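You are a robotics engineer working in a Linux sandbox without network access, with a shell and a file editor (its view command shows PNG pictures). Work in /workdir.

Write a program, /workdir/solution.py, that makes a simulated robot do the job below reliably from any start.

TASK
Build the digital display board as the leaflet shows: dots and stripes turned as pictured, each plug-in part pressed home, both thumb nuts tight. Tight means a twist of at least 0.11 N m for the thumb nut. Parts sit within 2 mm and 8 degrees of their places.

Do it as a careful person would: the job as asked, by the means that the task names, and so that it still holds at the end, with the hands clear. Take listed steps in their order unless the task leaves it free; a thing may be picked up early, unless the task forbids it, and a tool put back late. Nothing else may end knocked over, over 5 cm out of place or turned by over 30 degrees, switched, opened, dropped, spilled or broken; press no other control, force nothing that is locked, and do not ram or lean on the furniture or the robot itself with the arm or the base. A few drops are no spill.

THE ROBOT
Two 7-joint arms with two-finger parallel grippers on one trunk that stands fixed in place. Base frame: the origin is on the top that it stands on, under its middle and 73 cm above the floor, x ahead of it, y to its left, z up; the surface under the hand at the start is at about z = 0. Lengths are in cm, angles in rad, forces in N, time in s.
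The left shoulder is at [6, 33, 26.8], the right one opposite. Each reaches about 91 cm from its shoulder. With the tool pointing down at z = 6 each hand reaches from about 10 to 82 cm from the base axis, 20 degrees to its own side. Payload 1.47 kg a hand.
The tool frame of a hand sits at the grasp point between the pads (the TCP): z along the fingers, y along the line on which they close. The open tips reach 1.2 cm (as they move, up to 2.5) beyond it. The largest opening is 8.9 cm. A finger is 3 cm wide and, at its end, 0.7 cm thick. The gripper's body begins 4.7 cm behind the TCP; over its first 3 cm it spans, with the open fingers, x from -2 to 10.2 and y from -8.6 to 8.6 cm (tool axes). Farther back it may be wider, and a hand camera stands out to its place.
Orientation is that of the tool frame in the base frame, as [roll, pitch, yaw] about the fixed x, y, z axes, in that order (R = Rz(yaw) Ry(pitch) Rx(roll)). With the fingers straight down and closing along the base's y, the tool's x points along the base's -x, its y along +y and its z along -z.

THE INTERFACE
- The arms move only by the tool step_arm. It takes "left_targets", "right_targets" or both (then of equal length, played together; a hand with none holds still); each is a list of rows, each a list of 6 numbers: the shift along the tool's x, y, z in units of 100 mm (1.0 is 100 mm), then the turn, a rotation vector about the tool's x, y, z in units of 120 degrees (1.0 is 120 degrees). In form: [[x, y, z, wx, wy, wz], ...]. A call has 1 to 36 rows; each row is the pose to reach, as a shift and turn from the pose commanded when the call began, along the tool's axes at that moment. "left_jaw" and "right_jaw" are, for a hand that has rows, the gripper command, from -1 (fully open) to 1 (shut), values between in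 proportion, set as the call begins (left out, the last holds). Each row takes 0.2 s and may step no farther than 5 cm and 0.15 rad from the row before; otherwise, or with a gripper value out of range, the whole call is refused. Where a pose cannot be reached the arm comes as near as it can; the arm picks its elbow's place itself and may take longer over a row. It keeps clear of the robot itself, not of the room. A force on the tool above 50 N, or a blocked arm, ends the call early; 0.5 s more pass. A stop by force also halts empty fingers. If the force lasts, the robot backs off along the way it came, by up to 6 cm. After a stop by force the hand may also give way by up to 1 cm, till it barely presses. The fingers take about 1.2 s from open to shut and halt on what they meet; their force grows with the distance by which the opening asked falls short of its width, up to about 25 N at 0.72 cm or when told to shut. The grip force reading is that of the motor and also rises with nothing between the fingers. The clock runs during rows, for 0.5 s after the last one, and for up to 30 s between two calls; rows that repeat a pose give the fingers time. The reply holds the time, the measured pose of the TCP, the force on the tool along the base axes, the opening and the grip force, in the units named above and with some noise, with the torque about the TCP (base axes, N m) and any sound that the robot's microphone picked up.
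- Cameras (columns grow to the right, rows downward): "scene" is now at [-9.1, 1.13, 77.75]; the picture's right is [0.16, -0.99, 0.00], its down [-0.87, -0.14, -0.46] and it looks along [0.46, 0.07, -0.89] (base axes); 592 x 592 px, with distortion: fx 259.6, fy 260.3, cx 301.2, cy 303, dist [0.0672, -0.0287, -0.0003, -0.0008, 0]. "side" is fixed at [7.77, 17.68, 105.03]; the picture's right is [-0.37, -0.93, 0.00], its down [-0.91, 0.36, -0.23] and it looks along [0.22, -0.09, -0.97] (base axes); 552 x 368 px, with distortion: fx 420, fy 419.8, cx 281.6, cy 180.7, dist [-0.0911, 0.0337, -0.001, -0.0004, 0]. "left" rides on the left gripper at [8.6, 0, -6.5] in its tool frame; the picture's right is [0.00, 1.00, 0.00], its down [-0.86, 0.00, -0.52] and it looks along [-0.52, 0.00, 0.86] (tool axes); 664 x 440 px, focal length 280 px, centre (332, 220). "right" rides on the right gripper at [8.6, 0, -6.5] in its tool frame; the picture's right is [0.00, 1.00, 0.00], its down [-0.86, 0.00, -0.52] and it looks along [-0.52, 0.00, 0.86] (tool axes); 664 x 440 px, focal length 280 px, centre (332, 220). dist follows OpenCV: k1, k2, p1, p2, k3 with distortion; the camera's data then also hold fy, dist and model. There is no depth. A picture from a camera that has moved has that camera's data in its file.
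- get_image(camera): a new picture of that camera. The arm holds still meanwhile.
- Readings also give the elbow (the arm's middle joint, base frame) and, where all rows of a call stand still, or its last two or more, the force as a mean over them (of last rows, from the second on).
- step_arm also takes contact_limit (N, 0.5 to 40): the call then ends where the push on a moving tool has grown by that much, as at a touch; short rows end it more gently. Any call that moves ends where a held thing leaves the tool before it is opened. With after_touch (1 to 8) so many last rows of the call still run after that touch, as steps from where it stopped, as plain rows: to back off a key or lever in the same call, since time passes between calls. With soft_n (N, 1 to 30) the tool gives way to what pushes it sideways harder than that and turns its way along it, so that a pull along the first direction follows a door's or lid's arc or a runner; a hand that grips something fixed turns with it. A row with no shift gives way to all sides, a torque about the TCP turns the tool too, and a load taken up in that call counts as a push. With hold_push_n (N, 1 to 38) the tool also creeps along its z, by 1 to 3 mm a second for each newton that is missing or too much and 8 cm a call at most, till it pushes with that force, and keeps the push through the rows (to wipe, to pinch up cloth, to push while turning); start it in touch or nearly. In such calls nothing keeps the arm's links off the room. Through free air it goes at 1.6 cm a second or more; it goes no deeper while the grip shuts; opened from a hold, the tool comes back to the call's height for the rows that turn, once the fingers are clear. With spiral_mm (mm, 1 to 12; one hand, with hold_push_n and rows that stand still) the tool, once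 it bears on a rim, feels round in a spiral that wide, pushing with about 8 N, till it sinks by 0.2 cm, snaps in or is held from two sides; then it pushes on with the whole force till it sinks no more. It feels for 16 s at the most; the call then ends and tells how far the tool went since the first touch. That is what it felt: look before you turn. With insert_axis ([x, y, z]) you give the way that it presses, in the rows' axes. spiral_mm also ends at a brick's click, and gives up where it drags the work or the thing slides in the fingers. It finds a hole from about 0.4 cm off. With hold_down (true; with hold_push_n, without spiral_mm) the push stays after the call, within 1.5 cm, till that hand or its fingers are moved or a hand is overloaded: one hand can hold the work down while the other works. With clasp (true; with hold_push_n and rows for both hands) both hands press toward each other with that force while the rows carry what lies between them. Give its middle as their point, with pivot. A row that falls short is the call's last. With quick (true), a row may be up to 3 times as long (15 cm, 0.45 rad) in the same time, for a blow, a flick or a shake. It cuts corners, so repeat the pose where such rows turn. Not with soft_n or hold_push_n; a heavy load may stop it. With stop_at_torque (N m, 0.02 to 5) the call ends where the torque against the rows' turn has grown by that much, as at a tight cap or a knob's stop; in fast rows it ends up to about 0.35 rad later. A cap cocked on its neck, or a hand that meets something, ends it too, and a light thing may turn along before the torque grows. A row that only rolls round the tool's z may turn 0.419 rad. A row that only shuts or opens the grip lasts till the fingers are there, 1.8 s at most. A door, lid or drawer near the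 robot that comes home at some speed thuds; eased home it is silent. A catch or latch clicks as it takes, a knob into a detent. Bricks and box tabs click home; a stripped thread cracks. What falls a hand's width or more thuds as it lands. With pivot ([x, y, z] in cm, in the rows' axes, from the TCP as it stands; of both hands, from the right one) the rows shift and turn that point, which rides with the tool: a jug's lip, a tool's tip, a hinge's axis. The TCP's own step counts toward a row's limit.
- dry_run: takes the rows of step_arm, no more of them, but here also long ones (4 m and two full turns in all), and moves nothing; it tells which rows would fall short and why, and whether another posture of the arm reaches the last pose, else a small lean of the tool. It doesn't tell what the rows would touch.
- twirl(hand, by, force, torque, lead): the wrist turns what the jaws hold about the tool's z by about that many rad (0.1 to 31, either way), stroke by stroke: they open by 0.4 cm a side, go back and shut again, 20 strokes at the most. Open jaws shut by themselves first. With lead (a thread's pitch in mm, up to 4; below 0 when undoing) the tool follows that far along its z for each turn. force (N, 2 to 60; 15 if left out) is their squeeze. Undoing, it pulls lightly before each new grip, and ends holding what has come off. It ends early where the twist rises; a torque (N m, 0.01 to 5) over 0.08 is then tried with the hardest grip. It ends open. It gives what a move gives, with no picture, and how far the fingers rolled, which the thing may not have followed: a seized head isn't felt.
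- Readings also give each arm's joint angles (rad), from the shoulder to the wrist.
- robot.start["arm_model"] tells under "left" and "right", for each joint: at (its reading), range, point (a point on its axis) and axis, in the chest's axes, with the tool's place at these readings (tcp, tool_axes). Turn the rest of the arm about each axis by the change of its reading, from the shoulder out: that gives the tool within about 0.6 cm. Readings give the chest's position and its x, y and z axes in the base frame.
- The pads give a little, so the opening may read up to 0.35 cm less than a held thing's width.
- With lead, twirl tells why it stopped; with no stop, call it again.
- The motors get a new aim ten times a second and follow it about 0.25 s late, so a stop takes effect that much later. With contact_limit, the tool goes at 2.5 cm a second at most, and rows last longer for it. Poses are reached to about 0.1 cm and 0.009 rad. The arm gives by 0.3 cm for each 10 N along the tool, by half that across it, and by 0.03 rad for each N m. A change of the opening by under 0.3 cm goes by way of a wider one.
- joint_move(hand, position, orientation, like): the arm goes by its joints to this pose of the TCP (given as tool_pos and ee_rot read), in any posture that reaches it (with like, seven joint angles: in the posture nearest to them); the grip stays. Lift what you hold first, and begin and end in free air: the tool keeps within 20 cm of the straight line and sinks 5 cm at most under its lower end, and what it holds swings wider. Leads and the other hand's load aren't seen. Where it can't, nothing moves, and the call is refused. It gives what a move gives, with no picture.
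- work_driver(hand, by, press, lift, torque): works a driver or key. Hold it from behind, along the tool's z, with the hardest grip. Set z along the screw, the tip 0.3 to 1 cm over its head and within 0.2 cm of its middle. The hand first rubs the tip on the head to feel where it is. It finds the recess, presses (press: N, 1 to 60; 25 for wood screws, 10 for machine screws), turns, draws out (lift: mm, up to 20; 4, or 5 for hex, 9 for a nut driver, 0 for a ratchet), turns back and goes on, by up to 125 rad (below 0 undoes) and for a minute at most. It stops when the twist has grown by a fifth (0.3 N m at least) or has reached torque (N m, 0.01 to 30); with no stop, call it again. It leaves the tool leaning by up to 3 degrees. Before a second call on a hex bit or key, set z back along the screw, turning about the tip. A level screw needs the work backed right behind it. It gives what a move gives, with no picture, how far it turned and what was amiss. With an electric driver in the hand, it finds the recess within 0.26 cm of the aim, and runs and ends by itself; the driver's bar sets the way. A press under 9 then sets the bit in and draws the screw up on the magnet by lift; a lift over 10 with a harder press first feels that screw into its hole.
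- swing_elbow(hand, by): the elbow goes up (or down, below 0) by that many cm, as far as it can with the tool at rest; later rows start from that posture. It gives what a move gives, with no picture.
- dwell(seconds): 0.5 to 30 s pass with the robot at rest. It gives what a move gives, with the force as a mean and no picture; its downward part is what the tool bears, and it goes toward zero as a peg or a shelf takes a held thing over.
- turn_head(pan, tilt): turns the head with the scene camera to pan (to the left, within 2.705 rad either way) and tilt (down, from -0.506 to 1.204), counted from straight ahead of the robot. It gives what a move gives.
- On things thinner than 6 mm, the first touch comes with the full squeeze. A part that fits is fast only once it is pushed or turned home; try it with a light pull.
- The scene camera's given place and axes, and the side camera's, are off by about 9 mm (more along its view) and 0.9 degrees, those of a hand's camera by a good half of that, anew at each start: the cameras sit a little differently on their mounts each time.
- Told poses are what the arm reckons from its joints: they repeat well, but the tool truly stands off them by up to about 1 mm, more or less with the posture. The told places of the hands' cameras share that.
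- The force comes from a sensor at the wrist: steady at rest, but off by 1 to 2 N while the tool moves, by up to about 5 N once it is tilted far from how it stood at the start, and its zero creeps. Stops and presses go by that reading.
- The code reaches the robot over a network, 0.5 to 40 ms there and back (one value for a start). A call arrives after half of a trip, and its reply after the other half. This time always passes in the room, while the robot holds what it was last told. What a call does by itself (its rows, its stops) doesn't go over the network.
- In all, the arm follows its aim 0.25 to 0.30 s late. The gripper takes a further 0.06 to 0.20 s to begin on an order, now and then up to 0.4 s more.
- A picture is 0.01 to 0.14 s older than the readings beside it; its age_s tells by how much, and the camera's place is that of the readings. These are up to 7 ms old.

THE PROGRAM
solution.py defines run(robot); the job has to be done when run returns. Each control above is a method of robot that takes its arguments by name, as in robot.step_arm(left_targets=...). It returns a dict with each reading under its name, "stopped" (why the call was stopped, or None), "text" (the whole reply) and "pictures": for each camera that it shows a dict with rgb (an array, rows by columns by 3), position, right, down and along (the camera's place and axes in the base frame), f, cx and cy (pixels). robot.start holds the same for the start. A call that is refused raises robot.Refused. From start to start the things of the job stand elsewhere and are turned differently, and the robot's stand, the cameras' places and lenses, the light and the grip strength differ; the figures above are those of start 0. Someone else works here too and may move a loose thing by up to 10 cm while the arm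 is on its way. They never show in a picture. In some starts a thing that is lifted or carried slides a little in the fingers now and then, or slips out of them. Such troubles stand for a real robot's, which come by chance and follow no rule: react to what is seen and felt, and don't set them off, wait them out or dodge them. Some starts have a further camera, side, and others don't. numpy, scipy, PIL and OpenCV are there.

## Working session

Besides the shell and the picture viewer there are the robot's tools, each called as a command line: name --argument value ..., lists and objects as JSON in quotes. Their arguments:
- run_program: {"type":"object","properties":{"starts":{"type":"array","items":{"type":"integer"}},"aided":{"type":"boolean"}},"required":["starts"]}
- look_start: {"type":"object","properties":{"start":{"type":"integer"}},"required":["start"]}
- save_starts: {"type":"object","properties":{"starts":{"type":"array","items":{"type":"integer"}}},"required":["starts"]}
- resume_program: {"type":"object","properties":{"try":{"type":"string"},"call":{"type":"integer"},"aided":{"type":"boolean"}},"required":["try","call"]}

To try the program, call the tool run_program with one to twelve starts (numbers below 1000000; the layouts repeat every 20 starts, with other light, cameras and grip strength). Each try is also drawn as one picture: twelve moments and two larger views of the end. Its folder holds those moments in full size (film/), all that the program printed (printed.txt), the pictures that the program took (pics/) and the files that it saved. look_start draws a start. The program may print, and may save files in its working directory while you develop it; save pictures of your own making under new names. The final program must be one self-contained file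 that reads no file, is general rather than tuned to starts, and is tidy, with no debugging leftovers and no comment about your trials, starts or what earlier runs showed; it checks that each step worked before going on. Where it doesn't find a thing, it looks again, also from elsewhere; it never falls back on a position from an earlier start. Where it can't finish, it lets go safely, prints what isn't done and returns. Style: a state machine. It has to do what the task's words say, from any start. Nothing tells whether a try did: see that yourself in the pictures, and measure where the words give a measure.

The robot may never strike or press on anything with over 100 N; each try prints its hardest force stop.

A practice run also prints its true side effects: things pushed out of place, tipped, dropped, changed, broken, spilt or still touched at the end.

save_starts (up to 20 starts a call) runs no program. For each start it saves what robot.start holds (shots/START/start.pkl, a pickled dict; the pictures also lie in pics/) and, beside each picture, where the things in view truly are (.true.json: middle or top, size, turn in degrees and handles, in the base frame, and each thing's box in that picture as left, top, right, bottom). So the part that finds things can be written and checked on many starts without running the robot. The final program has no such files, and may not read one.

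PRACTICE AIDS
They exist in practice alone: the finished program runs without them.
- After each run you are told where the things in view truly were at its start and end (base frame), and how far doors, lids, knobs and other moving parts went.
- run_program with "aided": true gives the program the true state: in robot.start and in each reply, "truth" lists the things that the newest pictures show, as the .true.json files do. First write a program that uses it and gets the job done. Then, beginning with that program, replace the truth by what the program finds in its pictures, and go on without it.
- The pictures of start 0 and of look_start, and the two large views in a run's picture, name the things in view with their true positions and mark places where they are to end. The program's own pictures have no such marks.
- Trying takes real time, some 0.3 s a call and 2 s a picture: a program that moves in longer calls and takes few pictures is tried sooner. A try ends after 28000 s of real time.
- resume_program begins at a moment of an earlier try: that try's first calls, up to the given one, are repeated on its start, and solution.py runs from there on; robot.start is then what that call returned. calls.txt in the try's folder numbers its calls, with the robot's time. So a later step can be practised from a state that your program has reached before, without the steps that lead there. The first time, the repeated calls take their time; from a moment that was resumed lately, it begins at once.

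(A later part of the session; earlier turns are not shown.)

```bash
cd /workdir && cat src/g_arm.py
```

```text
# ----------------------------------------------------------------------------
# Moving the arms
# ----------------------------------------------------------------------------

TALLEST, CRUISE_HEIGHT = 4.9, 8.5
ROOM_MARGIN, HAND_MARGIN, ARM_MARGIN = 1.2, 0.5, 2.0
JOINT_STRETCH = 0.7  # over a longer stretch the robot may choose a posture of its own
LEAST_AGILITY = 0.115  # nearer to a singular posture the arm may lurch
CAMERA_PLACE, CAMERA_TILT = np.array([8.6, 0, -6.4]), 31.2


class Trouble(Exception):
    """A step did not work; the state machine decides how to go on."""


class NoWay(Trouble):
    """An arm can't get to where it should be."""


class Slipped(Trouble):
    """A part has left the fingers."""

    def __init__(self, arm):
        super().__init__("the part slipped out of the fingers")
        self.place = arm.pose[:3, 3]


def between(a, b, shift_step, turn_step, long_way=False):
    """Poses from a (left out) to b, evenly spaced. The turn about the vertical may go the long way round."""
    turn = b[:3, :3] @ a[:3, :3].T
    spin = np.arctan2(turn[1, 0] - turn[0, 1], turn[0, 0] + turn[1, 1])
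    tip = rotvec(rot(Z, -np.degrees(spin)) @ turn)
    if long_way:
        spin -= np.copysign(2 * np.pi, spin)
    shift = b[:3, 3] - a[:3, 3]
    n = int(max(np.linalg.norm(shift) / shift_step, np.hypot(spin, np.linalg.norm(tip)) / turn_step)) + 1
    return [pose(a[:3, 3] + t * shift, rot(Z, np.degrees(t * spin)) @ twist(np.r_[0, 0, 0, t * tip])[:3, :3] @ a[:3, :3])
            for t in np.arange(1, n + 1) / n]


def through(poses, shift_step=3.5, turn_step=0.135):
    return [T for a, b in zip(poses, poses[1:]) for T in between(a, b, shift_step, turn_step)]


def hand_gap(room, poses):
    """The least gap between the room and the hand at any of the poses."""
    poses = np.reshape(poses, (-1, 4, 4))
    return (room.distance(HAND_BALLS[:, :3] @ poses[:, :3, :3].transpose(0, 2, 1) + poses[:, None, :3, 3]) - HAND_BALLS[:, 3]).min()


def lowest(T, balls=HAND_BALLS):
    return (apply(T, balls[:, :3])[:, 2] - balls[:, 3]).min()


def way_up(room, T, height=CRUISE_HEIGHT):
    """Poses from T to one where the whole hand is above that height; near a post they also lead away from it."""
    rise = max(0.0, height - lowest(T))
    apart = min(T[:3, 3] * [1, 1, 0] - POSTS, key=np.linalg.norm)
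    for away in (0, 3, 6, 9):
        way = [T, shifted(T, min(rise, 2.5) * Z), shifted(T, rise * Z + away * unit(apart))]
        if np.linalg.norm(apart) > 22 or rise == 0:
            return way[::2]
        if hand_gap(room, way[2]) > 3 and hand_gap(room, through(way, 1.0)) > min(2 * HAND_MARGIN, hand_gap(room, way[:2]) - 0.1):
            return way if away else way[::2]
    return way


def looking(point, distance, side, lean, off=0.0):
    """The tool pose whose camera sees the point from that distance, `off` degrees from its axis away from the fingers."""
    R = downward(side, lean)
    ray = R @ rot(Y, off - CAMERA_TILT) @ Z
    return pose(np.asarray(point) - distance * ray - R @ CAMERA_PLACE, R)


class Arm:
    def __init__(self, rig, name):
        self.rig, self.name = rig, name
        self.chain = Chain(rig.reading["arm_model"][name], np.array(rig.reading["chest position"]))
        self.camera = Camera(rig.reading["pictures"][name], self.pose)
        self.aim = self.pose
        self.held, self.held_width = None, 0.0
        self.parked, self.out, self.unreached = None, True, []

    def _read(self, key):
        return np.array(self.rig.reading[f"{self.name}_{key}"], float)

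    pose = property(lambda self: pose(self._read("tool_pos"), Rotation.from_euler("xyz", self._read("ee_rot")).as_matrix()))
    joints = property(lambda self: self._read("joint angles"))
    opening = property(lambda self: float(self._read("opening")))
    force = property(lambda self: self._read("ft_force"))
    torque = property(lambda self: self._read("ft_torque"))
    other = property(lambda self: self.rig.arms["right" if self.name == "left" else "left"])

    def look(self):
        """A view from the hand's camera. The arm rests in free air then, so later moves count from where it truly stands."""
        self.aim = self.pose
        picture = self.rig.robot.get_image(camera=self.name)["pictures"][self.name]
        return View(picture, self.camera, self.pose, self.opening, self.balls_in_sight(), self.held)

    def holds(self, width):
        return width - min(0.35, 0.6 * width) < self.opening < width + 0.15

    def _check_grip(self):
        if self.held and not self.holds(self.held_width):
            raise Slipped(self)

    def balls_in_sight(self):
        """Spheres (x, y, z, radius) round what the camera may see of the arms."""
        centres, radii = self.spheres(self.joints)
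        others, _ = self.other.spheres(self.other.joints)
        return np.vstack([np.c_[centres[0], radii][:-len(HAND_BALLS) - 4], np.c_[others[0], radii + 1.5]])

    # -- plain moves

    def follow(self, poses, width=None, rest=0, **options):
        """Go through the poses, one to a row. Tells why the robot stopped, if it did."""
        poses, self.out = list(poses) + [poses[-1]] * rest, True
        if width is not None:
            options[f"{self.name}_jaw"] = float(np.clip(1 - 2 * width / FULL_OPENING, -1, 1))
        while poses:
            rows = []
            for T in poses[:36]:
                step = inv(self.aim) @ T
                turn = rotvec(step[:3, :3])
                if rows and np.linalg.norm(turn) > 2.9:
                    break
                rows.append([float(v) for v in np.r_[step[:3, 3] / 10, turn / np.radians(120)]])
            reply = self.rig.call("step_arm", **{f"{self.name}_targets": rows}, **options)
            stopped = reply["stopped"] or ("it fell short" if "out of reach" in reply["text"] else None)
            if stopped and "line" in stopped:
                line = through([self.aim, self.aim, *poses[:len(rows)]], 0.02)
                self.aim = min(line, key=lambda T: np.linalg.norm(T[:3, 3] - self._read("tool_pos")))
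            else:
                self.aim = self.pose if stopped else poses[len(rows) - 1]
            poses = poses[len(rows):]
            self._check_grip()
            if stopped:
                return stopped
        return None

    def glide(self, *poses, step=3.5, **options):
        return self.follow(through([self.aim, *poses], step), **options)

    def stay(self, rows=1, **options):
        return self.follow([self.aim] * rows, **options)

    # -- moves that keep clear of the room

    def spheres(self, q):
        centres, radii = self.chain.spheres(q)
        tools = self.chain.tool_at(q)
        hand = np.einsum("nab,kb->nka", tools[:, :3, :3], HAND_BALLS[:, :3]) + tools[:, None, :3, 3]
        return np.concatenate([centres, hand], 1), np.r_[radii, HAND_BALLS[:, 3]]

    def clearance(self, q):
        """The least gap, at each posture, to the room, the arm's own upper part and the other arm as it will stand by then."""
        centres, radii = self.spheres(q)
        gaps = self.rig.room.distance(centres) - radii
        links = slice(2, -len(HAND_BALLS))
        gap = np.minimum(gaps[:, links].min(1), gaps[:, links.stop:].min(1) + ROOM_MARGIN - HAND_MARGIN)
        gap = np.minimum(gap, self.rig.relief.under_balls(centres[:, links], radii[links]).min(1) + 0.5)
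        wrist = links.stop - 3
        own = np.linalg.norm(centres[:, wrist:, None] - centres[:, None, :5], axis=-1) - radii[wrist:, None] - radii[:5]
        gap = np.minimum(gap, own.min((1, 2)) - 0.8)
        other = self.other
        leaving = other is self.rig.busy and other.parked is not None and not other.held
        others, other_radii = other.spheres(other.parked if leaving else other.joints)
        apart = cdist(centres.reshape(-1, 3), others[0]).reshape(len(centres), len(radii), -1) - radii[:, None] - other_radii - ARM_MARGIN
        apart[:, links.stop:, links.stop:] += ARM_MARGIN
        return np.minimum(gap, apart.min((1, 2)))

    def headroom(self, T, width=None):
        """How far the hand at T, with what it holds, is above anything that may stand on the table."""
        tips = [(x, y, fingertip(w)) for w in (self.opening, self.opening if width is None else width)
                for x in (-1.6, 1.6) for y in (-w / 2 - 0.7, w / 2 + 0.7)]
        if self.held:
            tips += list(apply(self.held[1], self.held[0].shape.corners))
        return min(apply(T, tips)[:, 2].min(), lowest(T, HAND_BALLS[:-HAND_TIPS])) - TALLEST

    def track(self, q, poses):
        """The postures (n x rows x 7) that the arm takes along the poses from the postures q, and which get through."""
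        q = np.atleast_2d(q)
        path, good = [], np.ones(len(q), bool)
        for T in poses:
            after, reached = self.chain.solve(np.tile(T, (len(q), 1, 1)), q, rounds=8)
            good &= reached & (self.chain.slack(after) > 0.02) & (np.abs(after - q).max(1) < 0.8)
            path.append(after)
            q = after
            if not good.any():
                break
        return np.stack(path, 1), good

    def strain(self, q, poses):
        """How awkward it is to go through the poses from each of the postures q; infinite where it can't be done."""
        path, good = self.track(q, poses)
        if not good.any():
            return np.full(len(good), np.inf)
        gap, agility, slack = (measure(path.reshape(-1, 7)).reshape(len(path), -1).min(1)
                               for measure in (self.clearance, self.chain.agility, self.chain.slack))
        cost = (np.abs(path[:, -1, 2]) + 0.8 * np.abs(path[:, -1, 4]) + np.maximum(0, 5 - gap)
                + 8 * np.maximum(0, 0.2 - slack) + 25 * np.maximum(0, 0.22 - agility) + (path[:, -1, 5] < 0))
        return np.where(good & (gap > ROOM_MARGIN) & (agility > LEAST_AGILITY + 0.025), cost, np.inf)

    def best_postures(self, poses):
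        """Postures above the first pose from which all the poses are reached, the easiest first, and their strain."""
        way = way_up(self.rig.room, poses[0])
        q = self.chain.postures(poses[0]) if hand_gap(self.rig.room, poses) > HAND_MARGIN else np.zeros((0, 7))
        if len(q):
            path, good = self.track(q, through(way))
            q = path[good, -1]
        if not len(q):
            return q, np.zeros(0)
        cost = self.strain(q, way[-1:] + through([*way[::-1], *poses[1:]]))
        order = [i for i in np.argsort(cost) if np.isfinite(cost[i])]
        return q[order], cost[order]

    def reach_cost(self, *poses):
        for T, other in product(self.unreached, poses):
            apart = difference(T, other)
            if np.linalg.norm(apart[:2]) < 2 and abs(apart[2]) < 10 and np.linalg.norm(apart[3:]) < 0.3:
                return np.inf
        cost = self.best_postures(poses)[1]
        return cost[0] if len(cost) else np.inf

    def _safe(self, path):
        """Whether a path of postures keeps off the room and singular postures, or at least comes no closer than it starts."""
        path = np.vstack([self.joints, path])
        agility = self.chain.agility(path)
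        if agility.min() < min(LEAST_AGILITY, agility[0] - 0.005):
            return False
        gap = self.clearance(path)
        return gap.min() > min(ROOM_MARGIN, gap[0] - 0.15)

    def _go(self, poses, **options):
        stopped = self.follow(poses, **options)
        if stopped or np.linalg.norm(self.pose[:3, 3] - poses[-1][:3, 3]) > 0.6:
            self.unreached.append(poses[-1])
            raise Trouble(f"the {self.name} arm did not get through: {stopped or 'it fell short'}")

    def rise(self):
        """Take the hand up above everything; on a slant where the elbow would else come near a wall."""
        way = way_up(self.rig.room, self.pose)
        if way[-1][2, 3] < self.pose[2, 3] + 0.3:
            return
        clear = shifted(self.pose, max(0.0, -self.headroom(self.pose)) * Z)
        slants = [[self.pose, clear, shifted(way[-1], rot(Z, turn) @ (far * X))] for far in (4, 8, 14) for turn in range(0, 360, 45)]
        for route in map(through, [way, *slants]):
            path, good = self.track(self.joints, route)
            if good[0] and self._safe(path[0]):
                return self._go(route)
        self._go(through(way, 0.5), contact_limit=10)

    def travel(self, target, then=(), width=None):
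        """Go to the target, in a posture from which the poses `then` can be reached; over the top unless the straight way is free."""
        postures, costs = self.best_postures([target, *then])
        up, down = way_up(self.rig.room, self.pose), way_up(self.rig.room, target)[::-1]
        routes = [through(up) + between(up[-1], down[0], 3.5, 0.135, way) + through(down) for way in (False, True)]
        if min(self.headroom(T, width) for T in through([self.pose, self.pose, target], 1.5, 0.1)) > -0.15:
            routes.insert(0, through([self.pose, target]))
        for route in routes:
            path, good = self.track(self.joints, route)
            if good[0] and self._safe(path[0]):
                cost = self.strain(path[:, -1], [target] + through([target, *then, *way_up(self.rig.room, [target, *then][-1])[1:]]))[0]
                if cost < (costs[0] + 1.2 if len(costs) else np.inf):
                    return self._go(route, width=width, rest=1)
        if len(postures):
            self.rise()
        if not any(self._swing(q) for q in postures[:4]):
            self.unreached += [target, *then]
            raise NoWay(f"the {self.name} arm finds no free way to {target[:3, 3].round(1)}")
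        return self._go(through([self.pose, *down]), width=width, rest=1)

    def approach(self, target, then=(), width=None):
        """Go to a pose among the things on the table; the last stretch is slow and ends at a touch."""
        way = way_up(self.rig.room, target, lowest(target) - self.headroom(target, width))[::-1]
        self.travel(way[0], [*way[1:], *then], width)
        if way[0][2, 3] > target[2, 3] + 0.02:
            self._go(through(way, 0.5), contact_limit=6, rest=1)

    def travel_to_any(self, ways, width=None):
        """Go to the first pose of the handiest of the ways, each a list of poses, and give that way."""
        turns = [np.linalg.norm(rotvec((inv(self.aim) @ way[0])[:3, :3])) for way in ways]
        costs = np.array([self.reach_cost(*way) for way in ways]) + turns
        for i in np.argsort(costs)[:min(4, np.isfinite(costs).sum())]:
            try:
                self.travel(ways[i][0], ways[i][1:], width)
                return ways[i]
            except NoWay:
                pass
        raise NoWay(f"the {self.name} arm reaches none of the places that it should go to")

    def park(self, places):
        """Get out of the other arm's way, in the same posture each time."""
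        self.rise()
        if self.parked is None or not self._swing(self.parked):
            self.travel_to_any([[T] for T in places])
            self.parked = self.joints
        self.out = False

    def _airy(self, postures):
        """Whether the way by the joints through the postures keeps its distance and stays above the things on the table."""
        path = np.vstack([np.linspace(a, b, 2 + int(np.abs(b - a).max() / 0.08)) for a, b in zip([self.joints, *postures], postures)])
        centres, radii = self.spheres(path)
        return self._safe(path) and (centres[:, :, 2] - radii).min() > CRUISE_HEIGHT - 2.5

    def _swing(self, goal):
        """Change to a posture by the joints, straight or by way of postures with the hand in the open."""
        middle = (self.joints + goal) / 2
        raised = middle - [0, 0.3, 0, 0.1, 0, 0, 0]
        ahead = np.r_[self.chain.postures(pose(self.chain.shoulder + [30, -0.15 * self.chain.shoulder[1], -3], downward(0)))[0, :6], middle[6]]
        detours = np.linspace(self.joints, ahead, 40) + RANDOM.normal(0, 0.3, (40, 7))
        ways = [[goal], [raised, goal], [ahead, goal]]
        for base, roll in product((middle, ahead), sorted((0, 2.7, -2.7), key=lambda roll: abs(roll - middle[4]))):
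            wrists = [(wrist[4] * near + roll * (1 - near), np.copysign(0.8, wrist[5])) for wrist, near in ((self.joints, 1), (self.joints, 0), (goal, 0), (goal, 1))]
            ways.append([np.r_[base[0], -0.65, base[2], 2.3, wrist, middle[6]] for wrist in wrists] + [goal])
        ways += [[q, *rest] for q in detours for rest in ([goal], [ahead, goal]) if self.chain.slack(q) > 0.1]
        refusals = 0
        for way in ways:
            stops = np.vstack([np.linspace(a, b, 2 + int(np.abs(b - a)[:6].max() / JOINT_STRETCH))[1:] for a, b in zip([self.joints, *way], way)])
            if refusals < 3 and self._airy(stops):
                try:
                    for q in stops:
                        self._joint_move(q)
                    return True
                except self.rig.robot.Refused:
                    refusals += 1
        return False

    def _joint_move(self, q):
        T, self.out = self.chain.tool_at(q)[0], True
        reply = self.rig.call("joint_move", hand=self.name, position=T[:3, 3].tolist(), like=q.tolist(),
                              orientation=Rotation.from_matrix(T[:3, :3]).as_euler("xyz").tolist())
        self.aim = self.pose if reply["stopped"] else T
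        self._check_grip()
        if reply["stopped"] or np.abs(self.joints - q).max() > JOINT_STRETCH:
            raise Trouble(f"the {self.name} arm did not take its posture: {reply['stopped']}")


class Rig:
    """The robot with its latest readings, and the room as far as it is known."""

    def __init__(self, robot):
        self.robot, self.reading = robot, robot.start
        self.room = self.relief = self.busy = None
        self.snaps = 0
        self.arms = {name: Arm(self, name) for name in ("left", "right")}

    def call(self, control, **arguments):
        self.reading = getattr(self.robot, control)(**arguments)
        self.snaps += bool(re.search(r"heard:.*snap", self.reading["text"]))
        return self.reading
```

```bash
cd /workdir && cat src/j_grasp.py
```

```text
# ----------------------------------------------------------------------------
# Choosing how to hold a part
# ----------------------------------------------------------------------------

WIDE_GAP, TIGHT_GAP = 0.45, 0.22
REGRASP, FAIR_COST, MOST_COST = 3.0, 7.5, 12.0
BARE = Relief([])


def finger_points(width, gap):
    """Points over the room that the fingers take up while they shut on a width from a gap on each side."""
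    back = np.array([0.2, 0.55, 0.9, 1.3, 1.8, 2.4, 3.0])
    plate = [(x, 0) for x in np.linspace(-1.4, 1.4, 11)] + [(x, z) for x in (-1.58, 1.58) for z in back]
    rib = [(x, z) for x in (-0.8, 0, 0.8) for z in (1.1, 1.9, 2.8)]
    link = [(x, z) for x in (-2, 0, 2) for z in (4.0, 5.2)]
    layers = [(plate, y) for y in np.linspace(0.04, gap + 0.62, 4)] + [(rib, gap + 1), (rib, gap + 1.32), (link, 0.3), (link, gap + 1.6)]
    return np.float32([(x, side * (width / 2 + y), fingertip(width) - z) for outline, y in layers for x, z in outline for side in (-1, 1)])


def way_out(T):
    """The direction nearest to straight up in which open fingers at T slide off what is between them."""
    return unit(Z - T[2, 1] * T[:3, 1])


def awkwardness(R):
    """What it costs to work with the tool's axes so (... x 3 x 3); infinite if the hand would lie on the table."""
    lean, tilt = np.degrees(np.arctan2(R[..., 2, 0], -R[..., 2, 2])), np.degrees(np.arcsin(np.abs(R[..., 2, 1]).clip(0, 1)))
    cost = np.where(lean > 0, lean / 62, lean / 36) ** 2 + (tilt / 22) ** 2
    return np.where((lean > -39) & (lean < 72) & (tilt < 46), cost, np.inf)


def crowding(R, places, width, gap, relief, room=None):
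    """What it costs that the hand comes near things, with the tool's axes R and the TCP at each of the places."""
    places = np.float32(places)
    cost = np.full(len(places), np.inf)
    balls = HAND_BALLS[:-HAND_TIPS]
    if room and hand_gap(room, pose(places.mean(0), R)) < 0:
        return cost
    fingers = finger_points(width, gap) @ np.float32(R.T)
    lowest = fingers[np.argsort(fingers[:, 2])[:100:6]]
    if abs(R[2, 1]) > 0.1:
        fingers = np.vstack([fingers] + [fingers[::3] + np.float32(lift * way_out(R)) for lift in (0.6, 1.5)])
    left = np.flatnonzero(places[:, 2] + lowest[0, 2] > 0)
    for points in (lowest, fingers):
        points = places[left, None] + points
        cells = relief.cells(points)
        tops = relief.over(cells, 0.1)
        clear = (points[..., 2] - tops).min(1)
        free_of = (points[..., 2] - tops - 0.07 * (tops > 0)).min(1) > 0
        left, points, cells, clear = (values[free_of] for values in (left, points, cells, clear))
    near = sum(weight * ((points[..., 2] - relief.over(cells, margin)).min(1) < 0) for margin, weight in ((0.2, 1.0), (0.3, 0.6), (0.5, 0.3)))
    body = relief.under_balls(places[left, None] + balls[:, :3] @ R.T, balls[:, 3]).min(1)
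    cost[left] = np.where(body > 0.25, near + 4 * np.maximum(0, 0.2 - clear) + 0.8 * np.maximum(0, 1.3 - body), np.inf)
    return cost


class Grip:
    """One way of turning the hand to a part, with all the places for the pads on it that hold it."""

    def __init__(self, kind, closing, approach, width, face, area):
        self.width = width
        self.axes = np.array([np.cross(closing, approach), closing, approach]).T
        aside, deep = np.stack(np.meshgrid(np.arange(-2.2, 2.21, 0.2), np.arange(-1.5, 2.3, 0.1))).reshape(2, -1, 1)
        inside, behind = 1.48 - np.abs(face @ self.axes[:, 0] - aside), deep - 0.12 - face @ approach
        covered = (inside > 0) & (behind > 0) & (inside + behind > 0.15)
        held = area * covered.mean(1)
        keep = (held > min(0.1, 0.4 * area)) & (behind.min(1) < 0.7)
        covered, aside, deep, held = covered[keep] / covered[keep].sum(1, keepdims=True), aside[keep], deep[keep], held[keep]
        self.places = kind.middle + aside * self.axes[:, 0] + (deep - fingertip(width)) * approach
        self.patches = covered @ face
        self.spans = np.sqrt(np.maximum(covered @ np.sum(face ** 2, 1) - np.sum(self.patches ** 2, 1), 0)) + 0.12
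        self.costs = 4 * np.exp(-held / min(0.45, 0.6 * area)) + 0.5 * np.exp(-held / 1.5) + 0.25 * np.abs(aside[:, 0])

    def tool(self, i):
        return pose(self.places[i], self.axes)

    def leverage(self, T):
        """What it costs that a push from above, with the part at T, turns it in the fingers."""
        return (np.linalg.norm(self.patches @ T[:2, :3].T, axis=1) / self.spans) ** 2


def grips_for(kind, roll):
    """All the ways to turn the hand to a part; those across a round one start from `roll` degrees."""
    def spots(half):
        n = max(3, min(round(half / 0.04), 24))
        return (np.arange(n) + 0.5) * 2 * half / n - half

    grips = []
    for turn in range(0, 360 // kind.spins, 15 if kind.round else 90):
        R = rot(Z, turn + roll)
        width, breadth = np.abs(R[:2, :2].T) @ kind.size[:2] if not kind.round else (kind.size[0], 0.35)
        face = np.array([a * R[:, 1] + z * Z for a in ([0] if kind.round else spots(breadth / 2)) for z in spots(kind.half[2])])
        if width < FULL_OPENING - 2:
            grips += [(R[:, 0], rot(R[:, 0], lean) @ -Z, width, face, breadth * kind.size[2]) for lean in np.arange(0, 360, 7.5)]
    if kind.name == "cell":
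        face = np.array([(x, y, 0) for x in spots(1) for y in spots(1) if x * x + y * y < 1])
        grips.append((Z, -Y, kind.size[2], face, np.pi))
    grips += [(-closing, *rest) for closing, *rest in grips if kind.spins == 2]
    if kind.name == "pane":
        return [grip for grip in grips if grip[1][2] < -0.999]
    return grips


def released(poses, cost=0.0):
    """Where a part may be let go so as to end at the poses, and what each of these costs."""
    drops = (0.03, 0.3, 0.6)
    return np.array([shifted(T, drop * Z) for drop in drops for T in poses]), cost + np.repeat([0, 0.9, 1.45], len(poses))


@dataclass
class Move:
    """An arm takes a part from one pose to another with the tool at `hold` in the part's frame."""

    cost: float
    arm: Arm
    hold: np.ndarray
    width: float
    gap: float
    start: np.ndarray
    goal: np.ndarray
    seats: bool = False
    twists: bool = False


class Planner:
    """Finds the next move for a loose part."""

    def __init__(self, rig, table, part, relief=None):
        self.rig, self.table, self.kind = rig, table, part.kind
        self.relief = relief or table.relief(without=[part])
        self.pose, self.roll = part.pose, 0.0
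        if self.kind.round and abs(part.pose[2, 2]) < 0.97:
            self.roll = wrap(heading(part.pose[2, :2]) - 90, 15)
            if not self.kind.pins:
                self.pose, self.roll = part.pose @ self.kind.turned(rot(Z, self.roll)), 0.0
        self.starts = np.array([self.pose @ T for T in self.kind.same])
        self.ways = grips_for(self.kind, self.roll)
        self.axes = np.array([[np.cross(closing, approach), closing, approach] for closing, approach, *_ in self.ways]).transpose(0, 2, 1)
        self._grips, self._reaches = {}, {}

    def grip(self, i):
        if i not in self._grips:
            self._grips[i] = Grip(self.kind, *self.ways[i])
        return self._grips[i]

    def reach_cost(self, arm, T):
        key = arm, *np.round(T[:3, 3]), *np.round(T[:3, :3], 1).ravel()
        if key not in self._reaches:
            self._reaches[key] = arm.reach_cost(T)
        return self._reaches[key]

    def _end(self, grip, poses, costs, relief, gaps, among):
        """For one end of a move: (pose, gap) of each way to stand there, and the costs of these for each place of the pads."""
        ends = [(k, gap) for k in np.flatnonzero(costs < costs.min() + 1.5) for gap in gaps]
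        rows = np.full((len(ends), len(among)), np.inf)
        for row, (k, gap) in zip(rows, ends):
            row[among] = costs[k] + (gap < gaps[0]) + crowding(poses[k][:3, :3] @ grip.axes, apply(poses[k], grip.places[among]), grip.width,
                                                               gap, relief, None if relief is BARE else self.rig.room)
        return [(poses[k], gap) for k, gap in ends], rows

    def best_move(self, starts, goals, extras=0.0, arms=(None,), limit=MOST_COST, reliefs=(None, None), pushed=False):
        """The cheapest move from one of the starts to one of the goals, or None. Without arms, reach is left out."""
        picks, puts = (awkwardness(np.array(poses)[None, :, :3, :3] @ self.axes[:, None]) for poses in (starts, goals))
        puts = puts + extras
        bounds = picks.min(1) + puts.min(1)
        best = None
        for i in np.argsort(bounds):
            if bounds[i] + 0.8 > limit:
                break
            grip = self.grip(i)
            among = grip.costs + bounds[i] < limit
            if not among.any():
                continue
            first, first_costs = self._end(grip, starts, picks[i], reliefs[0] or self.relief, (WIDE_GAP, TIGHT_GAP), among)
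            first_costs += grip.costs
            among = first_costs.min(0) + puts[i].min() < limit
            if not among.any():
                continue
            last, last_costs = self._end(grip, goals, puts[i], reliefs[1] or self.relief, (TIGHT_GAP,), among)
            last_costs += [grip.leverage(T) * (1 if pushed else 0.1) for T, _ in last]
            for arm in arms:
                move = self._reached(arm, grip, (first, last), (first_costs.copy(), last_costs.copy()), reliefs, limit)
                if move:
                    best, limit = move, move.cost - (0.5 if arm else 0.2)
        return best

    def _reached(self, arm, grip, ends, costs, reliefs, limit):
        """The cheapest move with this grip that the arm can make. Reach is worked out only where it may matter."""
        checked = set(), set()
        while True:
            total = costs[0].min(0) + costs[1].min(0) + (0.4 if arm and arm is not self.rig.busy else 0)
            j = total.argmin()
            if total[j] >= limit:
                return None
            rows = [cost[:, j].argmin() for cost in costs]
            pending = [side for side in (0, 1) if arm and reliefs[side] is not BARE and rows[side] not in checked[side]]
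            if not pending:
                (start, gap), (goal, _) = ends[0][rows[0]], ends[1][rows[1]]
                return Move(total[j], arm, grip.tool(j), grip.width, gap, start, goal)
            side = pending[0]
            T = ends[side][rows[side]][0]
            alike = [k for k, (other, _) in enumerate(ends[side]) if np.array_equal(other, T)]
            checked[side].update(alike)
            costs[side][alike] += 0.35 * max(0, self.reach_cost(arm, T @ grip.tool(j)) - 0.8)

    def seat_goals(self, seat):
        """The poses at which the part may be let go at its seat, and what each costs."""
        T = self.table.board @ seat.place
        lifts = [0] + [seat.drop] * bool(seat.drop)
        return [shifted(T, lift * Z) @ same for lift in lifts for same in self.kind.same], np.repeat(2.0 * (np.array(lifts) > 0), len(self.kind.same))

    def to_seat(self, seat, arms, limit=MOST_COST):
        move = self.best_move(self.starts, *self.seat_goals(seat), arms, limit, pushed=True)
        return move and replace(move, seats=True)

    def rests(self):
        """The firm ways to lie at the origin of a table: for each the poses that are alike, and what its wobble costs."""
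        rolls = self.kind.round and self.kind.pins
        for rest, firmness in zip(self.kind.rests, self.kind.firmness):
            if firmness > 0.2:
                turns = range(0, 360 // self.kind.spins, 15) if rolls and abs(rest[2, 2]) < 0.1 else [0]
                for turn in turns:
                    yield [rest @ self.kind.turned(rot(Z, turn - self.roll)) @ T for T in self.kind.same], 0.3 / firmness

    def prospects(self, seat, arms):
        """For each firm rest on a bare table: the cost of all the moves from there to the seat, and the first of them."""
        rests = list(self.rests())
        moves = [self.best_move(poses, *self.seat_goals(seat), arms, reliefs=(BARE, None), pushed=True) for poses, _ in rests]
        costs = [move.cost + wobble if move else np.inf for move, (_, wobble) in zip(moves, rests)]
        for _ in range(2 * (len(rests) < 20 and any(moves))):
            goals, extras = (np.concatenate(values) for values in zip(*[released(poses, cost) for (poses, _), cost in zip(rests, costs)]))
            for i, (poses, wobble) in enumerate(rests):
                move = self.best_move(poses, goals, extras, limit=min(costs[i] - REGRASP - wobble - 0.1, 3 * MOST_COST), reliefs=(BARE, BARE))
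                if move:
                    moves[i], costs[i] = move, move.cost + REGRASP + wobble
        return [(poses, cost, move) for (poses, _), cost, move in zip(rests, costs, moves) if move]

    def free_spots(self, count=6):
        """Bare places on the table with room for a hand, the roomiest and nearest first."""
        board = self.table.board[:3, 3]
        spots = PLAN[::3, ::3].reshape(-1, 3)
        spots = spots[(spots[:, 0] > 13) & (spots[:, 0] < board[0] + 12) & (np.abs(spots[:, 1] - board[1]) < 42)]
        room = sum(self.relief.at(spots, margin) == 0 for margin in (3, 4, 5, 7)) * (self.relief.at(spots, 3) == 0)
        worth = room + np.minimum(self.rig.room.distance(spots + 2 * Z), 16) / 3
        worth -= (np.linalg.norm(spots - self.pose[:3, 3], axis=1) + np.abs(spots[:, 1] - board[1])) / 20
        worth[room == 0] = -np.inf
        chosen = []
        while len(chosen) < count and np.isfinite(worth.max()):
            chosen.append(spots[worth.argmax()])
            worth[np.linalg.norm(spots - chosen[-1], axis=1) < 9] = -np.inf
        return chosen

    def strain(self, T, width, arms, gap=WIDE_GAP):
        """What it costs the best of the arms to have its tool at T."""
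        cost = awkwardness(T[:3, :3])
        cost += crowding(T[:3, :3], [T[:3, 3]], width, gap, self.relief, self.rig.room)[0] if np.isfinite(cost) else 0
        return cost + 0.35 * min(arm.reach_cost(T) for arm in arms) if np.isfinite(cost) else np.inf

    def _placed(self, move, following):
        """A move with its goal put on the best bare spot, or None. It costs more if the following move can't start there."""
        flipped = replace(move, hold=move.hold @ pose(R=rot(Z, 180)))
        moves = [move] + [flipped] * bool(self.strain(move.start @ flipped.hold, move.width, [move.arm], move.gap) < 3)
        fallback, next_arms = None, [following.arm] if following and following.arm else self.rig.arms.values()
        for spot in self.free_spots():
            options = []
            for T in (pose(spot, rot(Z, turn)) for turn in range(0, 360, 30)):
                costs = [self.strain(T @ move.goal @ move.hold, move.width, [move.arm], TIGHT_GAP) for move in moves]
                if np.isfinite(min(costs)):
                    then = self.strain(T @ following.start @ following.hold, following.width, next_arms) if following else 0
                    options.append((then, min(costs), replace(moves[np.argmin(costs)], goal=T @ move.goal)))
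            if options:
                then, _, best = min(options, key=lambda option: min(option[0], 99) + option[1])
                if np.isfinite(then):
                    return best
                if not fallback and np.linalg.norm((best.goal - best.start)[:2, 3]) > 9:
                    fallback = replace(best, cost=best.cost + REGRASP)
        return fallback

    def to_table(self, prospects, arms, limit=np.inf):
        """The best move to a bare spot, with the cost of the moves that follow it."""
        best = None
        for poses, later, following in sorted(prospects, key=lambda prospect: prospect[1]):
            move = self.best_move(self.starts, *released(poses), arms, min(MOST_COST, limit - REGRASP - later), (None, BARE))
            move = move and self._placed(replace(move, cost=move.cost + REGRASP + later), following)
            if move and move.cost < limit:
                best, limit = move, move.cost - 0.5
        return best

    def next_move(self, seat, arms, fair=FAIR_COST):
        """The move to the seat, or else one that turns or shifts the part first; None if there is neither."""
        direct = self.to_seat(seat, arms)
        if direct and direct.cost < fair:
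            return direct
        return self.to_table(self.prospects(seat, arms), arms, direct.cost + 2 if direct else np.inf) or direct

    def aside(self, arms):
        """A move that takes the part out of the way."""
        return self.to_table([(poses, wobble, None) for poses, wobble in self.rests()], arms)

    def drag(self, arms):
        """A move in which shut fingertips bear on the part and draw it toward the open, or None."""
        skin, corners = (apply(self.pose, points) for points in (self.kind.shape.skin(0.3)[0], self.kind.body.corners))
        crest = corners[corners[:, 2] > corners[:, 2].max() - 0.05].mean(0)
        options = []
        for way in (rot(Z, turn) @ X for turn in range(0, 360, 15)):
            rolls = self.kind.round and abs(self.pose[2, 2]) < 0.3 and abs(self.pose[:3, 2] @ way) < 0.95
            shift = (1 if rolls else 3) * way
            if all((self.relief.at(skin + t * shift, -0.1) < skin[:, 2] + 0.15).all() for t in (0.3, 0.6, 1)):
                hemmed = sum(np.mean(self.relief.at(skin + shift, margin) > corners[:, 2].min() + 0.2) for margin in (0.5, 1, 2, 3))
                hemmed -= min(self.rig.room.distance(crest + shift), 16) / 4
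                for side, ahead in product(range(0, 360, 15), (0, 0.3)):
                    T = pose(crest + ahead * way + fingertip(0) * Z, downward(side))
                    cost = crowding(T[:3, :3], T[:3, 3] + [0 * shift, shift], 0, 0, self.relief, self.rig.room).sum()
                    options.append((cost + 4 * hemmed + 2 * ahead, T, shift))
        for cost, T, shift in sorted(options, key=lambda option: option[0])[:40]:
            arm = min(arms, key=lambda arm: arm.reach_cost(T, shifted(T, shift)))
            if np.isfinite(cost + arm.reach_cost(T, shifted(T, shift))):
                return Move(cost, arm, inv(self.pose) @ T, 0, 0, self.pose, shifted(self.pose, shift))
        return None

    def carry_on(self, move, seat):
        """The move with a new goal that suits the way the part now sits in the hand, or None.

        The goal is the seat; without one, a bare spot or the place that the part came from.
        """
        if seat:
            goals, extras = self.seat_goals(seat)
        else:
            rests = [(T, wobble) for poses, wobble in self.rests() for T in poses] + [(self.kind.rests[0], 9)]
            rest = min(rests, key=lambda rest: rest[1] + awkwardness((rest[0] @ move.hold)[:3, :3]))[0]
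            goals = [move.start] + [pose(spot, rot(Z, turn)) @ rest for spot in self.free_spots(2) for turn in range(0, 360, 45)]
            extras = np.r_[-9 if self.kind.name in HOMES else 9, np.zeros(len(goals) - 1)]
        costs = [extra + self.strain(shifted(T @ move.hold, 0.15 * Z), move.width, [move.arm], TIGHT_GAP) for T, extra in zip(goals, extras)]
        return replace(move, goal=goals[np.argmin(costs)], seats=bool(seat)) if np.isfinite(min(costs)) else None
```

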